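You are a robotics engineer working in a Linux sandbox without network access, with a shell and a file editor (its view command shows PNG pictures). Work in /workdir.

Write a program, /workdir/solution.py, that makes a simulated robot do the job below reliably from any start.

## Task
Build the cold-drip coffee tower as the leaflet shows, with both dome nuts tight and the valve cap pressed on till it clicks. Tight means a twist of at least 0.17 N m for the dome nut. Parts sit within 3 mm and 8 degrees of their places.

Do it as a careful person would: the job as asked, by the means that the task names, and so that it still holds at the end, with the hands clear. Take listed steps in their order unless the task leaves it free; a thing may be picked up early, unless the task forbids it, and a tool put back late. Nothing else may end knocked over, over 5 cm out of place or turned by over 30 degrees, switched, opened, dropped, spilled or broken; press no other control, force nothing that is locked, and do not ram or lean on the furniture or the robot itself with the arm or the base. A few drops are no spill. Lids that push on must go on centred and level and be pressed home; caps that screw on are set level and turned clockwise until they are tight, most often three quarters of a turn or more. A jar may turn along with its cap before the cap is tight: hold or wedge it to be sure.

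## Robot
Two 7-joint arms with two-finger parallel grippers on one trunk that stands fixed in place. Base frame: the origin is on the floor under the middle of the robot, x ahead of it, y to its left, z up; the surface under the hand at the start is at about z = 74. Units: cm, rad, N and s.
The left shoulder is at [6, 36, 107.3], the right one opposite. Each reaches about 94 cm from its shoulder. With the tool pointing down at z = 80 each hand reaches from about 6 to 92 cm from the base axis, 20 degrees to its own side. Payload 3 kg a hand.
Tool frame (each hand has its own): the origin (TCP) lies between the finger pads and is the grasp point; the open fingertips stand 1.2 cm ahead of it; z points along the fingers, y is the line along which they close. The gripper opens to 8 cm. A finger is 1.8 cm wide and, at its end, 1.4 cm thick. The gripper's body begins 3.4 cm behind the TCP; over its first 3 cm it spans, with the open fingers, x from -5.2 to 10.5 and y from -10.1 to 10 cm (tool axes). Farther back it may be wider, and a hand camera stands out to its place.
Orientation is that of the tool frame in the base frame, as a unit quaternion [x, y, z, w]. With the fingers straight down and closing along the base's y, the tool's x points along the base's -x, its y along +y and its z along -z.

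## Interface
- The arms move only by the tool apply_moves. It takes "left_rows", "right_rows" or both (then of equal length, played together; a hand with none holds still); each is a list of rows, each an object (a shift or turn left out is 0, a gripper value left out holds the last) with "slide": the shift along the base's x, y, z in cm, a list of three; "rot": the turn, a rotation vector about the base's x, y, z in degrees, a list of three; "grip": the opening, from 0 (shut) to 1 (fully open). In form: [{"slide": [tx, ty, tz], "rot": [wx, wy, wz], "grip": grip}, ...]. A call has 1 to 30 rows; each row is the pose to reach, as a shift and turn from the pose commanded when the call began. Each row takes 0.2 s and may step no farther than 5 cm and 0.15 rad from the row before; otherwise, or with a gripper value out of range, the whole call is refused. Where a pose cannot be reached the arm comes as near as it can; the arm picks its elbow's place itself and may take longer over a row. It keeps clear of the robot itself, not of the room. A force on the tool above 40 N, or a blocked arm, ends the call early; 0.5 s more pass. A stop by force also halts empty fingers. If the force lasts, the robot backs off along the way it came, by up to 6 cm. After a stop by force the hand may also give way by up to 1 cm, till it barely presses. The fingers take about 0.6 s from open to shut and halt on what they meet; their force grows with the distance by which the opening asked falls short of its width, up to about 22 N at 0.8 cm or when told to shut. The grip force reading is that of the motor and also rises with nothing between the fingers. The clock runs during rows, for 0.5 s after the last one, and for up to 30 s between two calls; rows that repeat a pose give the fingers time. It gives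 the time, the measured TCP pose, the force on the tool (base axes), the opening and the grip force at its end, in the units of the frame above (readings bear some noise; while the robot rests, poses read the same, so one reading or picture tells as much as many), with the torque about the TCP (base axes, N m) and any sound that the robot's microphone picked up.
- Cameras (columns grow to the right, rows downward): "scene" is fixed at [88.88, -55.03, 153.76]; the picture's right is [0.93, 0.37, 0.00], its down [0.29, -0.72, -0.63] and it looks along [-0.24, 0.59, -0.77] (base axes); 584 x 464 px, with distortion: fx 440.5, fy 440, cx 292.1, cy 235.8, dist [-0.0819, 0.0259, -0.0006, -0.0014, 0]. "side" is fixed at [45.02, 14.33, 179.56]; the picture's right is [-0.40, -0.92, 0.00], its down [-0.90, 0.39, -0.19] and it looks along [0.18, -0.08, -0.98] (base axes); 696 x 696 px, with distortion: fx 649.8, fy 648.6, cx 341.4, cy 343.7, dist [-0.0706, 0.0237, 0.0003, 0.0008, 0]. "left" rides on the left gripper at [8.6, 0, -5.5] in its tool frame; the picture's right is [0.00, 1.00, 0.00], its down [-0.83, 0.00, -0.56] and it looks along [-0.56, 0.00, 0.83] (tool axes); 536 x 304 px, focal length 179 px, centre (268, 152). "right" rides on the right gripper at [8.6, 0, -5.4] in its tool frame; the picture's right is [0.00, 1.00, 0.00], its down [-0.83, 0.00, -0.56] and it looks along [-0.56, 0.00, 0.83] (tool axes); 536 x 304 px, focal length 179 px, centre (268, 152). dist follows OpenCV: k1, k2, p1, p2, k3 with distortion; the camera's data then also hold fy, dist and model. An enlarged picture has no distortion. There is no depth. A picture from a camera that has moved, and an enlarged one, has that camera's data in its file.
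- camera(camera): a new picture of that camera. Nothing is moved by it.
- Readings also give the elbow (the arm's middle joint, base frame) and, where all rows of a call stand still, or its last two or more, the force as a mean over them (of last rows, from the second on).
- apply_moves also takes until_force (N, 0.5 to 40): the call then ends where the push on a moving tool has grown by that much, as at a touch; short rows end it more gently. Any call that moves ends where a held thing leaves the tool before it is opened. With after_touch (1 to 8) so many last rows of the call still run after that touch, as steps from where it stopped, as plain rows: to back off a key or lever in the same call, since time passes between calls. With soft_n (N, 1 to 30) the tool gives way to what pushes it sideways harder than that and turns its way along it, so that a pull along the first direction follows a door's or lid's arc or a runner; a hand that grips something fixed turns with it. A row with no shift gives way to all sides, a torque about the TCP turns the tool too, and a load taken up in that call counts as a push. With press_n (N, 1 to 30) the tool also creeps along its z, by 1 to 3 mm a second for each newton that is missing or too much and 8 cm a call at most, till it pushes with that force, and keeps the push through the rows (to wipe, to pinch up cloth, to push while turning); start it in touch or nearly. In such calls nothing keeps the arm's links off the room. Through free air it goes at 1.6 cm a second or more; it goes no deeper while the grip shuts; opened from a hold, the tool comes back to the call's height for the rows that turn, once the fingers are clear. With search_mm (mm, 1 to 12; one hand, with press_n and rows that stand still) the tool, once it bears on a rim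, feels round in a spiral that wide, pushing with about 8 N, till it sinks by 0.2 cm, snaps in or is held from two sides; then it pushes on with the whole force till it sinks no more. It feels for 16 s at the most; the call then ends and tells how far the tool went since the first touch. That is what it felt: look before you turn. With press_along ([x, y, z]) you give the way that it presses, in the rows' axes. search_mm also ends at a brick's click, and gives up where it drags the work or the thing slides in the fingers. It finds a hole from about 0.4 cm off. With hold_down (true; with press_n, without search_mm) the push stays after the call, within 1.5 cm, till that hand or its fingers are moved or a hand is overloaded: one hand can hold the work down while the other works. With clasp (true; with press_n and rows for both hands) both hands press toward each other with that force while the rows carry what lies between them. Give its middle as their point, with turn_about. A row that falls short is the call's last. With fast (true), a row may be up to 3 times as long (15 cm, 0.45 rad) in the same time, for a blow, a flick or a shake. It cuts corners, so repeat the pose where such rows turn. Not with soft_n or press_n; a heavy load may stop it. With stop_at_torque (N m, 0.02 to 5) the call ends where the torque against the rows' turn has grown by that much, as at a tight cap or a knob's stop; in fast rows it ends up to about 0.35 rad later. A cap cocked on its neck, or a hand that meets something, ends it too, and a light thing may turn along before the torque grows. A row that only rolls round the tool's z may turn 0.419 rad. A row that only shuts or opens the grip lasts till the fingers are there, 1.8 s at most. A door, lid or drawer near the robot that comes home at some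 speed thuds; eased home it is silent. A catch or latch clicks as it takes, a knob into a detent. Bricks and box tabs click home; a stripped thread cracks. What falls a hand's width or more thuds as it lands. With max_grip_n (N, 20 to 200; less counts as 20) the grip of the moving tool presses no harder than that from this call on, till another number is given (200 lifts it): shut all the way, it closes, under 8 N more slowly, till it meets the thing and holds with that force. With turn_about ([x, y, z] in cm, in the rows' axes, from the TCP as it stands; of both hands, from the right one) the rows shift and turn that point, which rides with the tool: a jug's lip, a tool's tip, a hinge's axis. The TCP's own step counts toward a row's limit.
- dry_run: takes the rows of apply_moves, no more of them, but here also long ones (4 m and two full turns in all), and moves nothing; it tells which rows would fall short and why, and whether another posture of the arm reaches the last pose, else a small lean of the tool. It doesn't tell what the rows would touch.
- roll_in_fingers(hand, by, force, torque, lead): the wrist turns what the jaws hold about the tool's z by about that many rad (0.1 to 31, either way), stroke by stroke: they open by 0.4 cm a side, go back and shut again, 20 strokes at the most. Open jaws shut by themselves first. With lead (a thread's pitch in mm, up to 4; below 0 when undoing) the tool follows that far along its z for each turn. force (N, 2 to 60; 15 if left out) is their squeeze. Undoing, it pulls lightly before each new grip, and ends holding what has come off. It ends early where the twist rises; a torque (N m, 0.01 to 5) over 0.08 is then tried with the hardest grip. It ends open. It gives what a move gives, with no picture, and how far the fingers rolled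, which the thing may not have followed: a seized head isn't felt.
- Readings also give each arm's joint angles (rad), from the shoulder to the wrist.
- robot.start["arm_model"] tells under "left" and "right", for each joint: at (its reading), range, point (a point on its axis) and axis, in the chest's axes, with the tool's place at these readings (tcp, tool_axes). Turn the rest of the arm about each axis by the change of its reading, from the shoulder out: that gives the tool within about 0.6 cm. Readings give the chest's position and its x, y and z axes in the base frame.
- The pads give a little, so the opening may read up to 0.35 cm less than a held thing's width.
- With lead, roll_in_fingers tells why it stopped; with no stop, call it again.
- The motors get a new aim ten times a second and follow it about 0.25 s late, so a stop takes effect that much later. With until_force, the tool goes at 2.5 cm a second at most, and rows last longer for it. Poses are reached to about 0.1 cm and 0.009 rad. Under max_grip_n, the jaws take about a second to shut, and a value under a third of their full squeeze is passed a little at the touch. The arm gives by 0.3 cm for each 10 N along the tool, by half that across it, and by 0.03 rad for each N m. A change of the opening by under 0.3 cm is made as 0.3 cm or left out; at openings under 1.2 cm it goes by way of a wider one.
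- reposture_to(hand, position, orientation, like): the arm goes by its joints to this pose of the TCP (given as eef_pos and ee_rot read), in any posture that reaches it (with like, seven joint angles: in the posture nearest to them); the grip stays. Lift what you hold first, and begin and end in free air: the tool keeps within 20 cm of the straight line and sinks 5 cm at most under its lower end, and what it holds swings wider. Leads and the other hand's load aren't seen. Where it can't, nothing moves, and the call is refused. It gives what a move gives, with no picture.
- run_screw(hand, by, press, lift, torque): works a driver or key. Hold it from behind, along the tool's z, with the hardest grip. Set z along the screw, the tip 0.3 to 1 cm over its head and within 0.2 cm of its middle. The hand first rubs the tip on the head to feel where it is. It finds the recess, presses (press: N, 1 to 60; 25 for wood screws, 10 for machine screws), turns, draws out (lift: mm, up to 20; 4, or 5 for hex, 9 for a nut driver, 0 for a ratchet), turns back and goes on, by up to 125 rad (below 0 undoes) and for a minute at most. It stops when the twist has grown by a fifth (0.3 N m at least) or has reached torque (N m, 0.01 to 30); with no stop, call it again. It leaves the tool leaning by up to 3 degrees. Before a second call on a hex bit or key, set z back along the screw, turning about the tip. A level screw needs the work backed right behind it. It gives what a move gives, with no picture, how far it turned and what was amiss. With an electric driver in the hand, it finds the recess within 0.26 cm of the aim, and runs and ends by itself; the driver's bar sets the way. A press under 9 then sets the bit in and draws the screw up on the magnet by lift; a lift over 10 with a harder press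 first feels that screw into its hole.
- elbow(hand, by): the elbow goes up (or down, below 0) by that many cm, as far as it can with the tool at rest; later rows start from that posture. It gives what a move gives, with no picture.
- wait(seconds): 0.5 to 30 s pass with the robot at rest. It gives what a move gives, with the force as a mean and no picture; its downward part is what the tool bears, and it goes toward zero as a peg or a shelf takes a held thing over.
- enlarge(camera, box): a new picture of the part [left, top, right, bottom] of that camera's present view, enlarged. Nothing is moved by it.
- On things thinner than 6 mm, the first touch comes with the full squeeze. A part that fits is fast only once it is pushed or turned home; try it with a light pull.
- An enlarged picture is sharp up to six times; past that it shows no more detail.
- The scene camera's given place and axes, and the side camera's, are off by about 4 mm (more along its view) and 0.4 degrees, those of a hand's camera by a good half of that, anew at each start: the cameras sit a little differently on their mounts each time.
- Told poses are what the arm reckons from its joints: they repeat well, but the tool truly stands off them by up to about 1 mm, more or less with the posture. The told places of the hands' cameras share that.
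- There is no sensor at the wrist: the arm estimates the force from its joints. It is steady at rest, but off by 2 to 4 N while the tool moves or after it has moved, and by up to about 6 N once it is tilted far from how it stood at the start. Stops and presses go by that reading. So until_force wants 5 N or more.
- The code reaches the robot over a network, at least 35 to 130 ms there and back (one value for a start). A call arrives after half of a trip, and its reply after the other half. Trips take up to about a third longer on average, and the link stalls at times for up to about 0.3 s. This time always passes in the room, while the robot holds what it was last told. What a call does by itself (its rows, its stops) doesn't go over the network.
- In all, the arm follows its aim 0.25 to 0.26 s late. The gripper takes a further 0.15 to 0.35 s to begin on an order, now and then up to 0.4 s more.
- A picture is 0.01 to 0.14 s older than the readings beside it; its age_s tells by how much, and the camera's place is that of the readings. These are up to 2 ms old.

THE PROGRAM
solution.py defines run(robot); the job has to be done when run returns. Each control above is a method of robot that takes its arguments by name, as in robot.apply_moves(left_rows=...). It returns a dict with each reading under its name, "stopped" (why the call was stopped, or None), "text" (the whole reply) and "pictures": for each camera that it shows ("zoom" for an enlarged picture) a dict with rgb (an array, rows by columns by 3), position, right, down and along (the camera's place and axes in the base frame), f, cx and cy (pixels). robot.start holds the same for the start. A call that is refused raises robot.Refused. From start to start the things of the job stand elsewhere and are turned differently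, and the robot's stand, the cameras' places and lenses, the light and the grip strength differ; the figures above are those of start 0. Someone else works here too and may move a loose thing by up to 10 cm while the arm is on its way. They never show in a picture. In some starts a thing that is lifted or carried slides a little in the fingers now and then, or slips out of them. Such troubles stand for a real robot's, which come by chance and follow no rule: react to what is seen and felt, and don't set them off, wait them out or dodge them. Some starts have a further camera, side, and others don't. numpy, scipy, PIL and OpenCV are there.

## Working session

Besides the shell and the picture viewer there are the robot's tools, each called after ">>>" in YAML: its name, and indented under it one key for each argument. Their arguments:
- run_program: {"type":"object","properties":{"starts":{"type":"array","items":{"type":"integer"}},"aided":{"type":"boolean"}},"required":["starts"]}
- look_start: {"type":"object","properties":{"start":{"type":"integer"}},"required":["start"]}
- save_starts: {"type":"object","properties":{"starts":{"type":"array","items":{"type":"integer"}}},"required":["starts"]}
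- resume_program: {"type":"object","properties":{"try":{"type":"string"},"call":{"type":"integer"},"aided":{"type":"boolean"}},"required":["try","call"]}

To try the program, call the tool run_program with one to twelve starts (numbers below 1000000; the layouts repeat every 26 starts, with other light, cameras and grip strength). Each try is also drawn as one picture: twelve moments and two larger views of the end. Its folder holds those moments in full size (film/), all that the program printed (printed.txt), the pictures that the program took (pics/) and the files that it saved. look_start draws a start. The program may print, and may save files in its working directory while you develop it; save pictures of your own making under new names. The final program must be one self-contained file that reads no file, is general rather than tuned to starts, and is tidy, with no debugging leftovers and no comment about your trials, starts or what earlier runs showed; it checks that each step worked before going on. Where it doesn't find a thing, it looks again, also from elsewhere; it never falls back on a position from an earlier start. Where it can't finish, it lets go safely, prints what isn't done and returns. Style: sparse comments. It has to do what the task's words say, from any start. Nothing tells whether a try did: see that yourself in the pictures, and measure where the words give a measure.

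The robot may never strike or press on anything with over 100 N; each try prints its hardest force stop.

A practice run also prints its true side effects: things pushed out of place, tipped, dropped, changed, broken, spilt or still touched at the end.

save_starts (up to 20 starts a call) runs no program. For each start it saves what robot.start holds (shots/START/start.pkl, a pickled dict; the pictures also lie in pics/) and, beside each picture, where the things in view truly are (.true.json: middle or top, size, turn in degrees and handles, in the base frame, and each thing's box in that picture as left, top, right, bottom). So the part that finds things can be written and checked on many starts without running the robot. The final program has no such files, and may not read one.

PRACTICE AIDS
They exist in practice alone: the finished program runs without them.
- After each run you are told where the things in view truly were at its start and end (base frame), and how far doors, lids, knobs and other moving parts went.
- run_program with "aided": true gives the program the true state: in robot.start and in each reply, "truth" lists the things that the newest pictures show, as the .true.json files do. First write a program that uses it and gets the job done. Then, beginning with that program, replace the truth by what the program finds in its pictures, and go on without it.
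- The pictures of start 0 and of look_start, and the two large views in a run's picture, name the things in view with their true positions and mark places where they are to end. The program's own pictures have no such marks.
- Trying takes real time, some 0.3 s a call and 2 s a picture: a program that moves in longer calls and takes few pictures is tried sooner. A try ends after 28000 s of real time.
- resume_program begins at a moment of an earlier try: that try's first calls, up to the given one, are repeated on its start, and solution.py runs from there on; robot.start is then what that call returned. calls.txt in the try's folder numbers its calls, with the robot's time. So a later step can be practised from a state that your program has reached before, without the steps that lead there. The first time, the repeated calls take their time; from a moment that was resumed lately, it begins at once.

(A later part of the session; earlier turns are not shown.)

```bash
cd /workdir; cat dev/p7_rig.py; cat dev/hooks.py; cat dev/x_slip.py; cat dev/mk.py
```

```text
# ---------------------------------------------------------------- the robot

class Rig:
    """The robot's readings, moves and pictures."""

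    def __init__(self, robot):
        self.robot, self.now, self.sounds = robot, dict(robot.start), ''
        self.arms = {hand: Arm(robot.start, hand) for hand in HANDS}
        self.mounts = {hand: np.eye(4) for hand in HANDS}
        self.lenses = {hand: View(self.call('camera', camera=hand)['pictures'][hand]) for hand in HANDS}
        self.cameras = {hand: inverse(self.tool(hand)) @ self.lenses[hand].told for hand in HANDS}

    def call(self, name, **arguments):
        try:
            reply = getattr(self.robot, name)(**arguments)
        except self.robot.Refused as refusal:
            raise Trouble(f'{name} was refused: {refusal}')
        self.now.update(reply)
        self.sounds += str(reply.get('heard', ''))
        return reply

    def tool(self, hand):
        return pose(self.now[hand + '_eef_pos'], Rotation.from_quat(self.now[hand + '_ee_rot']).as_matrix())

    def joints(self, hand):
        return np.array(self.now[hand + '_joint angles'])

    def width(self, hand):
        return self.now[hand + '_gripper_width']

    def gripping(self, hand):
        return self.now[hand + '_finger_force'] > 5

    def parked(self, hand):
        return np.linalg.norm(difference(self.tool(hand), self.arms[hand].home)[0]) < 0.5

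    def has_dropped(self, hand):
        return f'({hand} hand): the held thing left' in str(self.now.get('stopped'))

    def play(self, paths, opening=None, **options):
        """Leads each hand along its poses. Tells whether a touch or twist that was asked for ended it."""
        grip = {} if opening is None else {'grip': min(opening / 8, 1.0)}
        for first in range(0, max(map(len, paths.values())), 30):
            rows = {hand + '_rows': [
                {'slide': shift.tolist(), 'rot': np.degrees(turn).tolist(), **grip}
                for shift, turn in zip(*difference(self.tool(hand), path[first:first + 30]))]
                for hand, path in paths.items()}
            stopped = self.call('apply_moves', **rows, **options)['stopped']
            if stopped and options and 'asked' in stopped:
                return True
            if stopped:
                raise Trouble(stopped)
        return False

    def move(self, hand, T, opening=None, step=4.5):
        self.play({hand: densely(self.tool(hand), [T], step, eased=True)}, opening)
        if np.linalg.norm(difference(self.tool(hand), T)[0]) > 1.5:
            raise Trouble(f'the {hand} hand fell short')

    def move_both(self, goals):
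        count = max(len(densely(self.tool(hand), [T], 4.5, eased=True)) for hand, T in goals.items())
        share = np.arange(1, count + 1) / count
        self.play({hand: between(self.tool(hand), T, share ** 2 * (3 - 2 * share)) for hand, T in goals.items()})

    def settle(self, hand, T):
        for _ in range(3):
            shift, turn = difference(self.tool(hand), T)
            if np.linalg.norm(shift) > 0.05 or np.linalg.norm(turn) > 0.005:
                self.move(hand, T, step=1.5)

    def feel(self, hand, T, force, step=0.3):
        """Goes slowly toward the pose. Tells whether something was met on the way."""
        return self.play({hand: densely(self.tool(hand), [T], step)}, until_force=force)

    def feel_round(self, hand):
        """Searches, pressing down, for the hole beside which the held part has landed."""
        self.call('apply_moves', **{hand + '_rows': [{}, {}]}, press_n=8, press_along=[0, 0, -1], search_mm=4)

    def jaws(self, hand, opening):
        self.call('apply_moves', **{hand + '_rows': [{'grip': min(opening / 8, 1.0)}]})
        return self.width(hand)

    def reposture(self, hand):
        arm = self.arms[hand]
        self.call('reposture_to', hand=hand, position=arm.home[:3, 3].tolist(), like=arm.home_joints.tolist(),
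                  orientation=Rotation.from_matrix(arm.home[:3, :3]).as_quat().tolist())

    def enlarge(self, hand, box):
        return self.call('enlarge', camera=hand, box=[float(edge) for edge in box])['pictures']['zoom']

    def view(self, hand, picture):
        return View(picture, self.mounts[hand], [hand_body(self.tool(h), self.width(h), h != hand) for h in HANDS])

    def lens(self, hand):
        self.lenses[hand].T = self.tool(hand) @ self.cameras[hand]
        return self.lenses[hand]

    def sees(self, hand, points):
        return self.lens(hand).shows(self.lens(hand).project(points)).mean() > 0.6

    def look(self, hand, points):
        """An enlarged view that takes in the points, as far as the camera does."""
        lens = self.lens(hand)
        uv, margin = lens.project(points), 1.2 * min(lens.scale(points.mean(0)), 20)
        box = np.r_[np.clip(uv.min(0) - margin, 0, lens.size - 40), np.clip(uv.max(0) + margin, 40, lens.size)]
        return self.view(hand, self.enlarge(hand, box))

    def uncover(self, hand, points):
        """Opens or closes the fingers of a resting hand where they hide the points from its camera."""
        def hidden(opening):
            return hand_body(self.tool(hand), opening, False).hides(self.lens(hand).eye, points, 0.15).mean()

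        best = min((8.0, 1.3), key=hidden)
        if self.parked(hand) and not self.gripping(hand) and hidden(best) < hidden(self.width(hand)) - 0.15:
            self.jaws(hand, best)

    def watch(self, hand, points):
        """Views of the points from the working hand and, less sure of its own place, from the other one."""
        views, idle = [self.look(hand, points)], other(hand)
        if self.sees(idle, points):
            self.uncover(idle, points)
            views.append(self.look(idle, points))
            views[1].slack = motions_at(views[1].eye, shifts=[0.15 * X, 0.15 * Y, 0.03 * Z])
        return views

    def panorama(self, hand):
        wide = self.call('camera', camera=hand)['pictures'][hand]
        tiles = [self.enlarge(hand, (u, v, u + 178, v + 101)) for u in (90, 268) for v in (0, 101)]
        return self.view(hand, mosaic(wide, tiles))


# ======================= development hooks
import pickle as _pk, time as _tm, sys as _sys, traceback as _tb
np.set_printoptions(precision=2, suppress=True, linewidth=200)
_L = dict(calls=0, rig=None, fits=[], truth={}, t0=_tm.time(), quiet=0, states=[])
_NAMES={'tower base':'base','coffee flask':'flask','flask funnel':'funnel','tower shelf':'shelf','brew glass':'glass','filter disc':'filter','drip sieve':'sieve','dome nut':'nut','water tank':'tank','valve needle':'needle','tank lid':'lid','valve cap':'cap'}
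class _Stop(BaseException): pass
def _log(*a):
    r = _L['rig']; print('[%d %.0fs]' % (_L['calls'], r.now.get('clock', 0) if r else 0), *a)
def _wrap(owner, name):
    def deco(f):
        old = globals()[name] if owner is None else getattr(owner, name)
        new = lambda *a, **k: f(old, *a, **k)
        globals().__setitem__(name, new) if owner is None else setattr(owner, name, new)
    return deco
def _err(body, view=None):
    T = [t for t in (getattr(view, 'truth', None) or []) if _NAMES.get(t['name'], t['name']) == body.kind]
    if not T: return ''
    t = min(T, key=lambda t: np.linalg.norm(body.centre - t['centre']))
    if np.linalg.norm(body.centre - t['centre']) > 6: return ''
    return 'ERR %s tilt %.1f/%d' % (body.centre - t['centre'], angle(body.T[:3, 2], Z), t['tilt']) + ('' if body.kind in ROUND else ' yaw %.1f' % ((yaw_of(body.T) - t['yaw'] + 45) % 90 - 45))
@_wrap(Rig, 'call')
def _(old, self, name, **k):
    _L['rig'] = self; _L['calls'] += 1
    r = old(self, name, **k)
    if 'pictures' in r and r['pictures']:
        for p in r['pictures'].values(): p['no'] = _L['calls']; p['truth'] = r.get('truth')
    extra = [l[:160] for l in r.get('text', '').split('\n') if not l.startswith(('left_', 'right_', 'chest', 'clock', 'left joints', 'right joints', 'stops so far', 'hardest press'))]
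    if name in ('apply_moves', 'reposture_to') and extra and not (len(extra) == 1 and 'asked' in extra[0]): _log('  ', name, extra)
    if name in ('apply_moves', 'reposture_to') and 'b' in _L:
        for h in HANDS:
            if h + '_rows' in k or k.get('hand') == h:
                c, rad = self.arms[h].balls(self.joints(h)[None]); G = [(float(Scene([b]).clearance(c, rad)[0]), b.kind) for b in _L['b'].bodies()]
                if G and min(G)[0] < -0.2: _log('    ARM', h, min(G), Scene([]).clearance(c, rad))
    return r
@_wrap(Rig, 'view')
def _(old, self, hand, picture):
    v = old(self, hand, picture); v.no, v.truth, v.mount, v.hand = picture.get('no'), picture.get('truth'), self.mounts[hand], hand
    return v
@_wrap(None, 'hand_body')
def _(old, *a):
    b = old(*a); b.args = a; return b
@_wrap(None, 'fit')
def _(old, body, views, others, motions, reach=.25):
    bodies = [body]; before = [body.T.copy()]; s = old(body, views, others, motions, reach)
    if 0 < len(views) <= 2 and not _L['quiet'] and all(v.no for v in views):
        v = views[0]; _L['last'] = s
        _L['fits'].append(dict(no=v.no, views=[(v.no, v.mount, [b.args for b in v.screens], v.hand) for v in views], kind=bodies[0].kind, before=before[0], after=bodies[0].T.copy(), share=s, others=[(b.kind, b.T) for b in others], motions=motions, reach=reach, by=_sys._getframe(2).f_code.co_name, truth=v.truth))
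        by = _L['fits'][-1]['by']
        if by == 'track_base': _said(by, body, before[0], views, s)
    return s
def _said(by, b, T, views, s):
    _log('    %s %s v%d share %.2f moved %s turn %s' % (by, b.kind, len(views), s, b.centre - b.at(T).centre, np.degrees(difference(T, b.T)[1])), _err(b, views[0]))
@_wrap(None, 'best_fit')
def _(old, body, guesses, views, others, motions, reach, *h):
    T, n = body.T.copy(), len(_L['fits']); s = old(body, guesses, views, others, motions, reach, *h); by = _sys._getframe(2).f_code.co_name
    F = _L['fits'][n:]; _L['shares'] = [int(100 * f['share']) for f in F]
    _L['fits'][n:] = [dict(f, by=by) for f in F if np.allclose(f['after'], body.T)][:1]
    if by != 'track_held': _said(by, body, T, views, s)
    else: _L.setdefault('held', []).append((_L['shares'][:1], int(100 * s), len(guesses)))
    return s
@_wrap(None, 'refit')
def _(old, body, views, others, rough=1.):
    c = body.centre; m = old(body, views, others, rough)
    if len(views) <= 2: _log('    refit %s v%d merit %.2f share %.2f moved %s' % (body.kind, len(views), m, _L.get('last', 0), body.centre - c), _err(body, views[0]))
    elif _sys._getframe(2).f_code.co_name == 'recheck': _log('    recheck %s merit %.2f moved %s' % (body.kind, m, body.centre - c))
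    return m
@_wrap(Survey, 'search')
def _(old, self, kind, *a, **k):
    _L['quiet'] += 1; F = old(self, kind, *a, **k); _L['quiet'] -= 1
    _log('    search', kind, 'fallen' * (len(a) > 1), [(round(float(b.worth), 2), b.centre.round(1).tolist(), int(angle(b.T[:3, 2], Z))) for b in F[:2]]); return F
@_wrap(None, 'calibrate')
def _(old, base, views, others):
    m, q = old(base, views, others); _log('calibrated n', len(views), 'q %.2f' % q, m[:3, 3], np.degrees(rotvec(m[:3, :3])), base.centre); return m, q
@_wrap(World, 'track_held')
def _(old, self, hand, views):
    part, h0 = self.held[hand]; _L['held'] = []
    try: old(self, hand, views)
    finally:
        h = self.held[hand][1]; R = self.rig.tool(hand)[:3, :3]; a, b = inverse(h0), inverse(h); p = inverse(h0) @ pose(h0[:3, 3])
        _log('    held %s shares %s slid(tool) %s swung %s w %.2f' % (part.kind, _L['held'], carry(b, h0[:3, 3]), np.degrees(difference(a, b)[1]), self.rig.width(hand)), 'v%d' % len(views), _err(part, views[0]))
@_wrap(Rig, 'feel')
def _(old, self, hand, T, force, step=.3):
    s = old(self, hand, T, force, step); _log('    feel %g met %s left %s F %s' % (force, s, self.tool(hand)[:3, 3] - T[:3, 3], self.now[hand + '_wrist_force'])); return s
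@_wrap(Builder, 'seat_of')
def _(old, self, step, end):
    T = old(self, step, end)
    if _INJECT and _sys._getframe(2).f_code.co_name == 'aim':
        _L[step] = _L.get(step, 0) + 1
        if _L[step] == 2: T = shifted(T, spin(Z, 77 * step) @ X * _INJECT)
    return T
@_wrap(Rig, 'feel_round')
def _(old, self, hand):
    T = self.tool(hand); old(self, hand); _log('    round moved', difference(T, self.tool(hand))[0], 'F', self.now[hand + '_wrist_force'])
@_wrap(Builder, 'pick')
def _(old, self, part, way):
    _log('  pick', part.kind, part.centre, 'tilt %d' % angle(part.T[:3, 2], Z), way.hand, 'cost %.1f lean %d/%d hold %s' % (way.cost, angle((part.T @ way.hold)[:3, 2], -Z), angle((way.end @ way.hold)[:3, 2], -Z), way.hold[:3, 3]), 'to', way.end[:3, 3]); return old(self, part, way)
@_wrap(Builder, 'prospects')
def _(old, self):
    r = old(self); _log('awkward', [(p.kind, round(float(c), 1)) for p, g, c in r if c > 6]); return r
def _dump(self):
    body = lambda b: (b.kind, b.T)
    _L['states'].append(dict(call=_L['calls'], tower=list(map(body, self.tower)), loose=list(map(body, self.loose)), fixtures=list(map(body, self.fixtures)), missing=[b.kind for b in self.missing], area=self.area.tolist(), mounts=dict(self.rig.mounts), clutter=self.clutter, start={k: _L['start'][k] for k in ('arm_model', 'chest position', 'chest axes')}))
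@_wrap(Builder, 'do_step')
def _(old, self, step):
    _log('STEP', step, STEPS[step][0], 'real %.0f' % (_tm.time() - _L['t0'])); _dump(self)
    if step >= _STOP_AT: raise _Stop('stop')
    return old(self, step)
@_wrap(Builder, 'free_turn')
def _(old, *a):
    r = old(*a); _log('    free turn', a[-1], r); return r
@_wrap(Rig, 'play')
def _(old, self, paths, opening=None, **o):
    T0 = self.tool(next(iter(paths))); r = old(self, paths, opening, **o)
    if _sys._getframe(2).f_code.co_name == 'sweep' and opening is None:
        h = next(iter(paths)); n = self.now
        _log('    stroke', r, '%d of %d' % (np.degrees(np.linalg.norm(difference(T0, self.tool(h))[1])), np.degrees(np.linalg.norm(difference(T0, paths[h][-1])[1]))), 'z %.2f w %.2f' % (n[h + '_eef_pos'][2], self.width(h)), 'F', n[h + '_wrist_force'], 'Tz', n[h + '_torque'][2], 'helper F', n[other(h) + '_wrist_force'], 'Tz', n[other(h) + '_torque'][2])
    return r
@_wrap(Trouble, '__init__')
def _(old, self, *a):
    old(self, *a); _log('TROUBLE', a, '>'.join(f.name for f in _tb.extract_stack()[-14:] if f.name not in ('_', '<lambda>')))
@_wrap(Builder, 'carry_on')
def _(old, self, n):
    _L['troubles'] = _L.get('troubles', -1) + 1
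    if _L['troubles'] > _MAX_TROUBLES: raise _Stop('too many troubles')
    try: return old(self, n)
    except Trouble: raise
    except Exception: _log('BUG', _tb.format_exc()[-900:]); raise
@_wrap(Builder, '__init__')
def _(old, self, robot):
    if _STATE:
        import base64, zlib
        S = _pk.loads(zlib.decompress(base64.b64decode(_STATE))); _L['calls'] = S['call']
        for k, v in S['start'].items(): robot.start.setdefault(k, v)
        robot.start.update(robot.wait(seconds=.5)); _L['calls'] += 1
    _L['start'] = robot.start; old(self, robot); _L['b'] = self
    if _STATE:
        self.tower, self.loose, self.fixtures = ([Body(k, np.array(T)) for k, T in S[n]] for n in ('tower', 'loose', 'fixtures'))
        self.missing, self.rig.mounts, self.area = [Body(k) for k in S['missing']], {h: np.array(m) for h, m in S['mounts'].items()}, np.float32(S['area'])
        self.clutter = np.frombuffer(S['clutter'][0], np.uint8).reshape(S['clutter'][1]).astype(np.float32) / 20
        real = self.survey; self.survey = lambda *a, **k: setattr(self, 'survey', real)
@_wrap(None, 'run')
def _(old, robot):
    try: old(robot)
    except BaseException: print(_tb.format_exc()[-1500:])
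    finally:
        _pk.dump(dict(fits=_L['fits'], states=_L['states']), open('log.pkl', 'wb'))
        print(' ' * 3000)
        _log('END tower', len(_L['b'].tower) - 1, 'real %.0f' % (_tm.time() - _L['t0']))
@_wrap(Builder, 'stands')
def _(old, *a):
    r = old(*a)
    if not r: _log('    NOT STANDING')
    return r
@_wrap(Builder, 'lean')
def _(old, self):
    n = len(_L['fits']); r = old(self); F = _L['fits'][n:]
    _log('  lean', 'LEANS' if r is not None else 'no', _L['shares'], _err([b for b in self.tower if b.kind == 'shelf'][-1], type('V', (), dict(truth=F[0]['truth'])))); del _L['fits'][n:]; return r

_SLIPS = {}
@_wrap(World, 'travel')
def _(old, self, hand, goal, opening=None):
    step = len(self.tower) - 1; rig = self.rig
    if 'dice' not in _SLIPS and hand in self.held:
        _SLIPS['dice'] = np.random.default_rng(int(self.tower[0].T[0, 3] * 1e5))
        p = np.array([1, 1, 3, 3, 1.5, 2, 2, 1, 3, 3, 1.5, 1, 1, 2, 3, 1, 1.]); _SLIPS['at'] = set(_SLIPS['dice'].choice(17, 6, False, p / p.sum()).tolist()); _log('SLIPS', sorted(_SLIPS['at']))
    if hand in self.held and step in _SLIPS['at'] and _sys._getframe(2).f_code.co_name != 'put_down':
        _SLIPS['at'].remove(step); part = self.held[hand][0]
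        balls = np.vstack([hand_balls(rig.width(hand)), np.insert(part.at(inverse(self.held[hand][1])).skin(), 3, 0, 1)])
        route = rig.arms[hand].route(rig.joints(hand), rig.tool(hand), goal, self.scene(hand), balls)
        path = densely(rig.tool(hand), route, 4.5, eased=True)[:int(_SLIPS['dice'].integers(5, 9))]
        rows = [{'slide': s.tolist(), 'rot': np.degrees(t).tolist(), **({'grip': min((GRIPS[part.kind].width + 1) / 8, 1)} if k >= len(path) - 3 else {})} for k, (s, t) in enumerate(zip(*difference(rig.tool(hand), path)))]
        rig.call('apply_moves', **{hand + '_rows': rows}); _log('DROP', part.kind, part.origin[:3, 3], self.in_hands()[0].centre)
        rig.move(hand, backed(rig.tool(hand), 2)); rig.jaws(hand, 0)
        raise Trouble('injected slip')
    return old(self, hand, goal, opening)
"""mk.py [final] | [stop=N] [try=NNN_startS step=K]"""
import sys,glob,pickle,base64,zlib,numpy as np
a=dict((x.split('=')+[''])[:2] for x in sys.argv[1:])
src=''.join(open(f).read() for f in sorted(glob.glob('/workdir/dev/p[0-9]_*.py')))
if 'final' not in a:
    st=''
    if 'try' in a:
        S=[s for s in pickle.load(open('/workdir/runs/%s/log.pkl'%a['try'],'rb'))['states'] if len(s['tower'])-1==int(a['step'])][int(a.get('n',0))]
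        S=dict(S)
        for n in ('tower','loose','fixtures'): S[n]=[(k,T.tolist()) for k,T in S[n]]
        S['mounts']={h:m.tolist() for h,m in S['mounts'].items()}; c=np.uint8(np.minimum(S['clutter'],12)*20); S['clutter']=(c.tobytes(),c.shape)
        st=base64.b64encode(zlib.compress(pickle.dumps(S))).decode(); print('resume call',S['call'])
    src+='\n_INJECT=%s'%a.get('inject',0)+'\n_STOP_AT=%s\n_STATE=%r\n_MAX_TROUBLES=%s\n'%(a.get('stop',99),st,a.get('troubles',3))+open('/workdir/dev/hooks.py').read()
    if 'x' in a: src+=open('/workdir/dev/x_%s.py'%a['x']).read()
open('/workdir/solution.py','w').write(src); compile(src,'solution.py','exec')
```

```bash
cd /workdir; cat dev/p5_arm.py dev/p6_plan.py
```

```text
# ---------------------------------------------------------------- the arms

EASY_POSTURE = np.array([0.1, 0.4, 0.05, 1.9, 0.0, 0.85, -0.7])
# The forearm is cranked toward the robot's middle. Balls on it: back from the wrist, inward, radius.
FOREARM = ((31, 0, 6.6), (24, 0.5, 6.8), (18, 3.5, 7.2), (12, 6.3, 6.6), (6, 7, 6.6), (0, 7.3, 6.4), (0, 3, 6.2),
           (0, -1, 6.2), (13, 0, 5.8), (7, 0, 5.8))


class Arm:
    """Joint model of one arm, for many postures at once."""

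    def __init__(self, start, hand):
        model = start['arm_model'][hand]
        chest = pose(start['chest position'], np.array(start['chest axes']).T)
        self.at, (self.low, self.high) = np.array(model['at']), np.array(model['range']).T
        self.points, self.axes = carry(chest, model['point']), unit(np.array(model['axis']) @ chest[:3, :3].T)
        self.tool = chest @ pose(model['tcp'], np.array(model['tool_axes']).T)
        self.cross = np.array([np.cross(np.eye(3), axis) for axis in self.axes])
        self.side = 1 if hand == 'left' else -1
        self.home = pose((63, 45 * self.side, 105), spin(Z, -82 * self.side) @ spin(Y, -35) @ DOWN)
        self.home_joints = self.follow(self.home[None], EASY_POSTURE[None], 30)[0]

    def chain(self, q):
        """Tool poses, and the points and axes of the joints."""
        R, p, points, axes = np.tile(np.eye(3), (len(q), 1, 1)), np.zeros((len(q), 3)), [], []
        for point, axis, K, turn in zip(self.points, self.axes, self.cross, (q - self.at).T[..., None, None]):
            points.append(R @ point + p)
            axes.append(R @ axis)
            R = R @ (np.eye(3) + np.sin(turn) * K + (1 - np.cos(turn)) * (K @ K))
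            p = points[-1] - R @ point
        return pose(p, R) @ self.tool, np.stack(points, 1), np.stack(axes, 1)

    def follow(self, T, q, rounds):
        """Joints that bring the tool to the poses T, going on from q as the arm itself would."""
        for _ in range(rounds):
            tool, points, axes = self.chain(q)
            shift, turn = difference(tool, T)
            error = np.c_[shift / 30, turn]
            error *= np.minimum(1, 0.4 / (np.linalg.norm(error, axis=1, keepdims=True) + 1e-9))
            J = np.concatenate([np.cross(axes, tool[:, None, :3, 3] - points) / 30, axes], 2)
            dq = J @ np.linalg.solve(np.swapaxes(J, 1, 2) @ J + 0.002 * np.eye(6), error[..., None])
            q = np.clip(q + dq[..., 0], self.low, self.high)
        return q

    def ease(self, T, q):
        """How far the joints stay from their limits and from a stretched arm; below 0 where T is not reached."""
        shift, turn = difference(self.chain(q)[0], T)
        room = np.minimum(np.minimum(q - self.low, self.high - q).min(1) - 0.08, q[:, 3] - 0.68)
        return np.where(np.linalg.norm(np.c_[shift, 30 * turn], axis=1) < 0.3, room, -1.0)

    def balls(self, q):
        """Centres and radii of balls that cover the arm from above the elbow down to the flange."""
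        tool, points, axes = self.chain(q)
        shoulder, elbow, wrist, roll = points[:, 1], points[:, 3], points[:, 4], backed(tool, 20.7)[:, :3, 3]
        balls = [((shoulder + elbow) / 2, 8.5), ((wrist + roll) / 2, 6.0)]
        balls += [(elbow + k * axes[:, 3], 6.8) for k in (-5, 5)]
        balls += [(wrist + self.side * (back * axes[:, 4] - inward * axes[:, 5]), r) for back, inward, r in FOREARM]
        balls += [(roll + k * tool[:, :3, 2], 5.5 - k / 16) for k in (-4, 0, 4)]
        return np.stack([centre for centre, _ in balls], 1), np.array([radius for _, radius in balls])

    def all_balls(self, q, opening):
        (centres, radii), hand = self.balls(q[None]), hand_balls(opening)
        return np.vstack([np.c_[centres[0], radii], np.c_[carry(self.chain(q[None])[0][0], hand[:, :3]), hand[:, 3]]])

    def posture(self, T):
        """The joints that the arm comes to have at these poses."""
        easy = self.chain(EASY_POSTURE[None])[0][0]
        q, (shift, turn) = np.tile(EASY_POSTURE, (len(T), 1)), difference(easy, T)
        for share in np.linspace(0, 1, 8)[1:]:
            R = Rotation.from_rotvec(share * turn).as_matrix() @ easy[:3, :3]
            q = self.follow(pose(easy[:3, 3] + share * shift, R), q, 1 if share < 1 else 6)
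        return q

    def rate(self, T, scene, opening, rise, back, least=0.2, sight=True):
        """The cost of working at each pose, with room to come in along the fingers and to rise; and the joints."""
        balls, cost, joints = hand_balls(opening), np.full(len(T), np.inf), np.zeros((len(T), 7))
        wrist = backed(T, 20.7)[:, :3, 3]
        keep = np.flatnonzero((np.linalg.norm(wrist - self.points[1], axis=1) < 81) & (wrist[:, 2] > TABLE + 5))
        keep = keep[Scene([]).clearance(carry(T[keep], balls[:, :3]), balls[:, 3]) > least]
        gap, ease = np.full((2, len(T)), 9.0)
        for k, at in enumerate((T, backed(T, back / 2), backed(T, back), shifted(T, rise * Z))):
            if len(keep):
                gap[keep] = np.minimum(gap[keep], scene.clearance(carry(at[keep], balls[:, :3]), balls[:, 3]))
                keep = keep[gap[keep] > least]
            if len(keep) and k != 1:
                q = self.follow(at[keep], joints[keep], 4) if k else self.posture(at[keep])
                joints[keep] = joints[keep] if k else q
                ease[keep] = np.minimum(ease[keep], self.ease(at[keep], q))
                gap[keep] = np.minimum(gap[keep], scene.clearance(*self.balls(q)))
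                keep = keep[(gap[keep] > least) & (ease[keep] > 0)]
        lean, slope = angle(T[keep, :3, 2], -Z), 90 - angle(T[keep, :3, :3] @ CAMERA_AXIS, -Z)
        cost[keep] = ((lean / 25) ** 1.5 + 0.4 / gap[keep] + 4 * np.maximum(0.35 - ease[keep], 0)
                      + sight * (np.maximum(35 - slope, 0) / 12 + np.maximum(slope - 72, 0) / 15)
                      + 3 * scene.cluttered(carry(T[keep], balls[:, :3]), balls[:, 3]))
        return cost, joints

    def sweep(self, q, path, scene, balls):
        """For each pose of a path that begins at q: the ease of the joints and the gap to the scene."""
        joints = np.array(list(accumulate(path, lambda q, T: self.follow(T[None], q, 2), initial=q[None]))[1:])[:, 0]
        gap = np.minimum(scene.clearance(carry(path, balls[:, :3]), balls[:, 3]), scene.clearance(*self.balls(joints)))
        return self.ease(path, joints), gap

    def raised(self, T, z, nearer):
        """The pose brought up to a height and toward the shoulder, at least as far as the reach demands."""
        T = lifted(T, z)
        wrist = backed(T, 20.7)[:3, 3] - self.points[1]
        span = np.sqrt(max(67 ** 2 - wrist[2] ** 2, 0)) + 8.8 * max(-T[2, 2], 0)
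        return shifted(T, -max(np.hypot(*wrist[:2]) - span, nearer) * unit(wrist * (1, 1, 0)))

    def detours(self, q, start, goal):
        """Batches of ways to the goal: straight or over the top, then with sidesteps at both ends."""
        aim, low, dice = self.posture(goal[None])[0], min(start[2, 3], goal[2, 3]), np.random.default_rng(0)
        tops = list(product((low + 5, low + 11, low + 18, 112, 120, 128), (0, 10, 20)))
        unwound = self.chain(np.linspace(q, aim, 5)[1:-1])[0][:, :3, :3]

        def over(first, last, z, nearer, unwind):
            first, last = self.raised(first, z, nearer), self.raised(last, z, nearer)
            return [first, *pose(np.linspace(first, last, 5)[1:-1, :3, 3], unwound)[:3 * unwind], last]

        for unwind in (True, False) if abs(aim[6] - q[6]) > 2.2 else (False, True):
            ways = [over(start, goal, 0, 0, unwind)[1:-1]]
            for z, nearer in tops:
                top = over(start, goal, z, nearer, unwind)
                ways += [top, top[1:], top[:-1]]
                if nearer:
                    ways.append([self.raised(start, z, 0)] + top + [self.raised(goal, z, 0)])
            yield ways
        for batch in range(6):
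            ways = []
            for top in 4 * tops:
                first, last = (shifted(T, dice.normal(2 * Z, (5, 5, 2)) * dice.integers(3)) for T in (start, goal))
                ways.append([first] + over(first, last, *top, batch % 2) + [last])
            yield ways

    def route(self, q, start, goal, scene, balls):
        """Poses that lead to the goal clear of the scene."""
        ends = scene.clearance(carry(np.array([start, goal]), balls[:, :3]), balls[:, 3])
        ends = np.minimum(ends, scene.clearance(*self.balls(np.vstack([q, self.posture(goal[None])]))))
        best, widest = None, min(0.3, ends.min() - 0.1)
        for ways in self.detours(q, start, goal):
            paths = [densely(start, way + [goal], 2.0, 0.1) for way in ways]
            for k in np.argsort([len(path) + 3 * len(way) for path, way in zip(paths, ways)]):
                away = [np.linalg.norm(paths[k][:, :3, 3] - T[:3, 3], axis=1) for T in (start, goal)]
                slack = 2.5 - np.minimum(2.5, np.min(ends[:, None] + 0.2 * np.array(away), 0))
                if np.min(scene.clearance(carry(paths[k], balls[:, :3]), balls[:, 3]) + slack) > widest:
                    ease, gap = self.sweep(q, paths[k], scene, balls)
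                    if ease.min() > -0.07 and gap.min() > min(0.2, ends.min() - 0.1) and np.min(gap + slack) > widest:
                        best, widest = ways[k] + [goal], np.min(gap + slack)
                if widest > 2.2:
                    break
            if widest > 1.5:
                break
        if best is None:
            raise Trouble('no clear way')
        return best


def other(hand):
    return HANDS[1 - HANDS.index(hand)]


def hand_balls(opening):
    """Balls that cover the gripper with its camera, in the tool frame: x, y, z, radius."""
    w, balls = opening / 2, []
    for side in (1, -1):
        balls += [(x, side * (w + 0.72), z, 0.72) for x in (-0.2, 0.2) for z in (0.5, -0.4)]
        balls += [(x, side * (w + y), 1.2, 0.0) for x in (-0.85, 0.85) for y in (0.05, 1.3)]
        balls += [(0, side * (w + 1.1), -1.5, 0.95), (0, side * (w + 1.45), -2.6, 1.1)]
    balls += [(x, y, -4.5, 1.0) for x in (-1.4, 0, 1.4) for y in np.linspace(-9, 9, 13) if x or abs(y) < 3.1]
    balls += [(0, y, z, 2.9) for y in np.linspace(-7.6, 7.6, 5) for z in (-6.5, -9.5, -12.0)]
    balls += [(-3.8, y, z, 1.8) for y in (-0.5, 0.5) for z in (-5.5, -7.0)]
    balls += [(8.9, y, -6.6, 2.6) for y in (-0.9, 0.9)] + [(7.5, 0, -9.5, 2.6), (4.5, 0, -12, 2.8)]
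    return np.array(balls)


def hand_body(T, opening, whole):
    """The fingers, or the whole hand, as far as they hide things from a camera."""
    solids = [block(a, b, z0, z1, '', y=side * (opening / 2 + y)) for side in (1, -1)
              for a, b, z0, z1, y in ((0.95, 0.78, 28.9, 31.3, 0.72), (1.1, 1.3, 26.6, 28.9, 1.35))]
    if whole:
        solids += [block(2.7, 10.2, 16, 26.6, ''), block(8, 2.2, 20, 25.6, '', x=2.7), disc(4.8, 0, 16, '')]
    return Body('hand', backed(T, 30), tuple(solids))


class Scene:
    """What a hand has to keep clear of."""

    def __init__(self, bodies, balls=np.zeros((0, 4)), clutter=None):
        self.bodies, self.balls, self.clutter = bodies, balls, clutter

    def room(self, points):
        """How far points are, over the table, from the low things that are no part of the kit."""
        if self.clutter is None:
            return np.full(points.shape[:-1], 9.0)
        return sample(self.clutter, (points[..., 1::-1] - (WORKTOP[2], WORKTOP[0])) / CELL)

    def cluttered(self, centres, radii):
        gaps = np.hypot(self.room(centres), np.maximum(centres[..., 2] - TABLE - 2.2, 0)) - radii
        return np.maximum(0.5 - gaps.min(-1), 0)

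    def clearance(self, centres, radii):
        """The least gap for each of several sets of balls, counted up to 3 cm."""
        gaps = np.minimum(centres[..., 2] - radii - TABLE + 0.15, 3.0)
        radii = np.broadcast_to(radii, gaps.shape)
        for body in self.bodies:
            near = np.sum(np.square(centres - body.centre), -1) < np.square(body.radius + radii + 3)
            if near.any():
                gaps[near] = np.minimum(gaps[near], body.distance(centres[near]) - radii[near])
        for ball in np.array_split(self.balls, len(self.balls) // 6) if len(self.balls) else ():
            middle = ball[:, :3].mean(0)
            reach = np.max(np.linalg.norm(ball[:, :3] - middle, axis=1) + ball[:, 3]) + 4
            near = np.sum(np.square(centres - middle), -1) < np.square(reach + radii)
            apart = cdist(centres[near], ball[:, :3]) - ball[:, 3] - 0.8
            gaps[near] = np.minimum(gaps[near], apart.min(1) - radii[near])
        return gaps.min(-1)


# ---------------------------------------------------------------- planning

BACK_OFF, LIFT = 6.0, 4.5
# How the fingers may be pitched on a part: the usual ways, more of them, and all the rest.
PITCHES = ((0, 10, 20), range(30, 121, 15), (15, 25, 35, 40, 50, 55, 67, 82, 112, 127, 135, 142, 150, 165, 180))


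def backed(T, by):
    return T @ pose(-by * Z)


def retreat(part):
    """How far the open fingers go back to be clear of a part."""
    return BACK_OFF if part.height > 2 else 3.3


def densely(start, poses, step, turn=0.13, eased=False):
    """Poses in small steps along straight legs."""
    path = []
    for T in poses:
        shift, rotation = difference(start, T)
        count = int((1.5 if eased else 1) * max(np.linalg.norm(shift) / step, np.linalg.norm(rotation) / turn)) + 1
        share = np.arange(1, count + 1) / count
        path += list(between(start, T, share ** 2 * (3 - 2 * share) if eased else share))
        start = T


def good_holds(kind):
    """Tool poses on a part, each with its cost and its tier."""
    grip, long = GRIPS[kind], Body(kind).height > 5
    for tier, pitches in enumerate(PITCHES):
        for (rank, height), offset, pitch in product(enumerate(grip.heights), grip.offsets, pitches):
            backs = (0, 0.45, 0.8) + (1.0,) * ('post' in kind) if pitch >= 30 and long else (0,)
            for back, way in product(backs, (1, -1) if pitch % 180 else (1,)):
                T = backed(pose((offset, 0, height), spin(Y, way * pitch) @ DOWN), back)
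                for turn in (0, 5, 10) if tier == 2 and kind in ROUND else (0,):
                    yield pose(R=spin(Z, turn)) @ T, 0.4 * rank + back + abs(offset) / 3, tier


def makeshift_holds(kind):
    """Holds that only serve to right a part: aslant on a shelf, or wherever the pads get a purchase."""
    grip, body = GRIPS[kind], Body(kind)
    if kind == 'shelf':
        for offset, (skew, height), way, pitch in product(grip.offsets, ((12, 1.3), (22, 0.8)), (1, -1), (0, 20, -20)):
            yield pose((offset, 0, height), spin(X, way * skew) @ spin(Y, pitch) @ DOWN), 2 + abs(offset) / 3, 3
    else:
        rim = min(body.solids, key=lambda solid: abs(2 * solid.a - grip.width))
        line = np.outer(np.arange(rim.z0, rim.z1, 0.05), Z)
        heights = np.arange(rim.z0 - 0.7, rim.z1 + 0.3, 0.3 if body.height < 5 else 0.9)
        for height, pitch, back in product(heights, range(-165, 181, 15), (0, 0.4, 0.8)):
            T = backed(pose(height * Z, spin(Y, pitch) @ DOWN), back)
            gripped = 0.05 * np.sum(np.abs(carry(inverse(T), line)).max(1) < 0.9)
            if abs(pitch) >= 30 and gripped > 0.42:
                yield backed(T, 0.4 * ('post' in kind)), 0.6 / gripped + back + abs(height - body.height / 2) / 8, 3
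        if body.height < 2:
            yield pose((body.height - 1.33) * Z), 1.0, 3


@cache
def holds_of(kind):
    """Tool poses in a part's frame, by way of holding it and by turn round it; and each way's cost and tier."""
    body, palm = Body(kind, np.eye(4)), np.array([ball for ball in hand_balls(GRIPS[kind].width) if ball[2] < -4])
    turns = pose(R=spin(Z, np.arange(0, 360, 15 if kind in ROUND else 180 if kind == 'shelf' else 90)))
    ways = [(turns @ T, cost, tier) for T, cost, tier in [*good_holds(kind), *makeshift_holds(kind)]
            if np.min(body.distance(carry(T, palm[:, :3])) - palm[:, 3]) > 0.3]
    return tuple(map(np.array, zip(*ways)))


class Site:
    """A part where it lies or is to go, with what each hold on it costs there."""

    def __init__(self, arms, part, scene, rise=LIFT, back=BACK_OFF):
        self.arms, self.part, self.scene, self.room = arms, part, scene, (rise, back)
        self.rated = {hand: np.full((2,) + holds_of(part.kind)[0].shape[:2], np.nan) for hand in HANDS}

    def rate(self, hand, ways, scene):
        holds, grip = holds_of(self.part.kind)[0][ways], GRIPS[self.part.kind]
        cost, q = self.arms[hand].rate((self.part.T @ holds).reshape(-1, 4, 4), scene, grip.width + grip.gap, *self.room)
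        return np.reshape([cost, q[:, 6]], (2,) + holds.shape[:2])

    def ratings(self, hand, ways):
        """The costs, and the wrist's roll, for these ways of holding and all turns."""
        idle, new = self.arms[other(hand)], ways[np.isnan(self.rated[hand][0, ways, 0])]
        for some in np.array_split(new, len(new) // 100 + 1) if len(new) else ():
            scene = Scene(self.scene.bodies, idle.all_balls(idle.home_joints, 8.0), self.scene.clutter)
            self.rated[hand][:, some] = self.rate(hand, some, scene)
        return self.rated[hand][:, ways]


def side_holds(arm, post, scene):
    """The best ways to take a post from the side: cost, the tool's pose on the post, and joints."""
    holds = np.array([pose(height * Z, spin(Z, turn) @ spin(Y, pitch) @ DOWN) for height, turn, pitch
                      in product((3.5, 5), range(0, 360, 90), (90, -90, 75, -75, 60, -60))])
    costs, q = arm.rate(post.T @ holds, scene, 3.2, 0.5, BACK_OFF, sight=False)
    costs = (costs - 5) / 3 + np.maximum(np.abs(q - arm.home_joints)[:, :6].max(1) - 1.2, 0)
    return [(costs[k], holds[k], q[k]) for k in np.argsort(costs)[:6] if np.isfinite(costs[k])]


class NutSite(Site):
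    """A nut's seat, where one hand turns in strokes while the other steadies a post: if it can, the nut's own."""

    def __init__(self, posts, *site):
        super().__init__(*site)
        self.posts, self.steady = posts, {}

    def rate(self, hand, ways, scene):
        helper, best = self.arms[other(hand)], np.full_like(self.rated[hand][:, ways], np.inf)
        for post, extra in zip(self.posts, (1, 5)):
            for effort, hold, q in side_holds(helper, post, self.scene) if best[0].min() > extra + 1 else ():
                cost, roll = super().rate(hand, ways, Scene(scene.bodies, helper.all_balls(q, 3.2)))
                linked = np.isfinite(cost) & np.isfinite(np.roll(cost, 1, 1)) & (np.abs(roll - np.roll(roll, 1, 1)) < 1)
                back, forth = (np.cumprod([np.roll(linked, way * n + min(way, 0), 1) for n in range(24)], 0).sum(0)
                               for way in (1, -1))
                cost += extra + effort + 14 / np.maximum(back + forth, 1) - np.minimum(back, forth).clip(0, 2) / 2
                cost[back + forth < 3] = np.inf
                for k in np.flatnonzero(cost.min(1) < best[0].min(1)):
                    best[:, k], self.steady[hand, ways[k]] = (cost[k], roll[k]), (post, hold)
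        return np.array([best[0], np.nan_to_num(best[1], posinf=0)])


class MidAir(Site):
    """A part that one hand holds out for the other to take."""

    def __init__(self, arms, part, scene, giver, hold):
        super().__init__(arms, part, scene, 0.0)
        self.giver, self.hold = giver, hold
        self.balls = arms[giver].all_balls(arms[giver].posture((part.T @ hold)[None])[0], GRIPS[part.kind].width)

    def rate(self, hand, ways, scene):
        cost, roll = super().rate(hand, ways, Scene(scene.bodies, self.balls))
        return np.array([cost / 3 + (np.inf if hand == self.giver else 0), roll])


def meeting(arms, part, scene, giver, hold):
    """Where a hand best holds out a part, with its top toward the other hand."""
    poses = np.array([pose(place, spin(X, 90 * arms[giver].side) @ spin(Z, roll))
                      for place in product((52, 62), (0, 14, -14), (90, 100, 112, 124)) for roll in range(0, 360, 45)])
    costs, q = arms[giver].rate(poses @ hold, scene, GRIPS[part.kind].width, 0.0, BACK_OFF, 2.0, sight=False)
    costs += poses[:, 2, 3] / 30 + np.abs(q - arms[giver].home_joints).max(1) / 2
    usual = np.flatnonzero(holds_of(part.kind)[2] == 0)
    sites = (MidAir(arms, part.at(poses[k]), scene, giver, hold) for k in np.argsort(costs) if np.isfinite(costs[k]))
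    return next((site for site in sites if site.ratings(other(giver), usual)[0].min() < 3.5), None)


@dataclass
class Transfer:
    """A way to carry a part: the tool's pose on the part, and the part's pose at the end."""
    cost: float
    hand: str
    number: int
    hold: np.ndarray
    end: np.ndarray


def transfers(source, goal, enough=(6, 9, 0)):
    """The ways to bring a part from one site to another, best first. Holds are tried tier by tier,
    till the cost is low enough."""
    (holds, own, tiers), found = holds_of(source.part.kind), []
    for tier, good in enumerate(enough):
        for hand in HANDS:
            ways = np.flatnonzero(tiers == tier)
            ways = ways[np.isfinite(source.ratings(hand, ways)[0]).any(1)]
            (pick, roll), (place, last_roll) = source.ratings(hand, ways), goal.ratings(hand, ways)
            roll = np.abs(roll[:, :, None] - last_roll[:, None])
            if goal.part.height > 8 or goal.part.kind in ('lid', 'cap'):
                # With the jaws closing toward the resting hand, the two cameras look from different sides.
                place += 1.5 * (1 - np.abs((goal.part.T @ holds[ways])[..., 1, 1]))
            cost = own[ways, None, None] + pick[:, :, None] + place[:, None] + roll / 6 + (roll > 2.7)
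            for k in np.argsort(cost.min((1, 2)))[:4]:
                i, j = np.unravel_index(cost[k].argmin(), cost[k].shape)
                first, last = holds[ways[k], [i, j]]
                found.append(Transfer(cost[k, i, j], hand, ways[k], first, goal.part.T @ last @ inverse(first)))
        found = sorted((way for way in found if np.isfinite(way.cost)), key=lambda way: way.cost)
        if price(found) < good:
            break
    return found


def pickups(source):
    """The few best ways for each hand just to lift a part, best first."""
    (holds, own, _), found = holds_of(source.part.kind), []
    for hand in HANDS:
        cost = source.ratings(hand, np.arange(len(holds)))[0] + own[:, None]
        found += [Transfer(cost[k].min(), hand, k, holds[k, cost[k].argmin()], source.part.T)
                  for k in np.argsort(cost.min(1))[:3]]
    return sorted((way for way in found if np.isfinite(way.cost)), key=lambda way: way.cost)


def price(ways):
    return ways[0].cost if ways else np.inf


def vantages(arm, point, distance, scene, count):
    """Tool poses from which the camera looks at a point from different sides."""
    R = np.array([spin(Z, yaw) @ spin(Y, pitch) @ DOWN for pitch in (0, 15, -15, -30) for yaw in range(0, 360, 15)])
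    T = pose(point - R @ (CAMERA_AT + distance * CAMERA_AXIS), R)
    cost, q = arm.rate(T, scene, 8.0, 0.0, 0.0, least=2.0)
    rolls = q[cost < 4, 6]
    if not len(rolls):
        return []
    return [T[np.argmin(cost + 3 * np.abs(q[:, 6] - roll))] for roll in np.linspace(*np.quantile(rolls, (0.1, 0.9)), count)]
```

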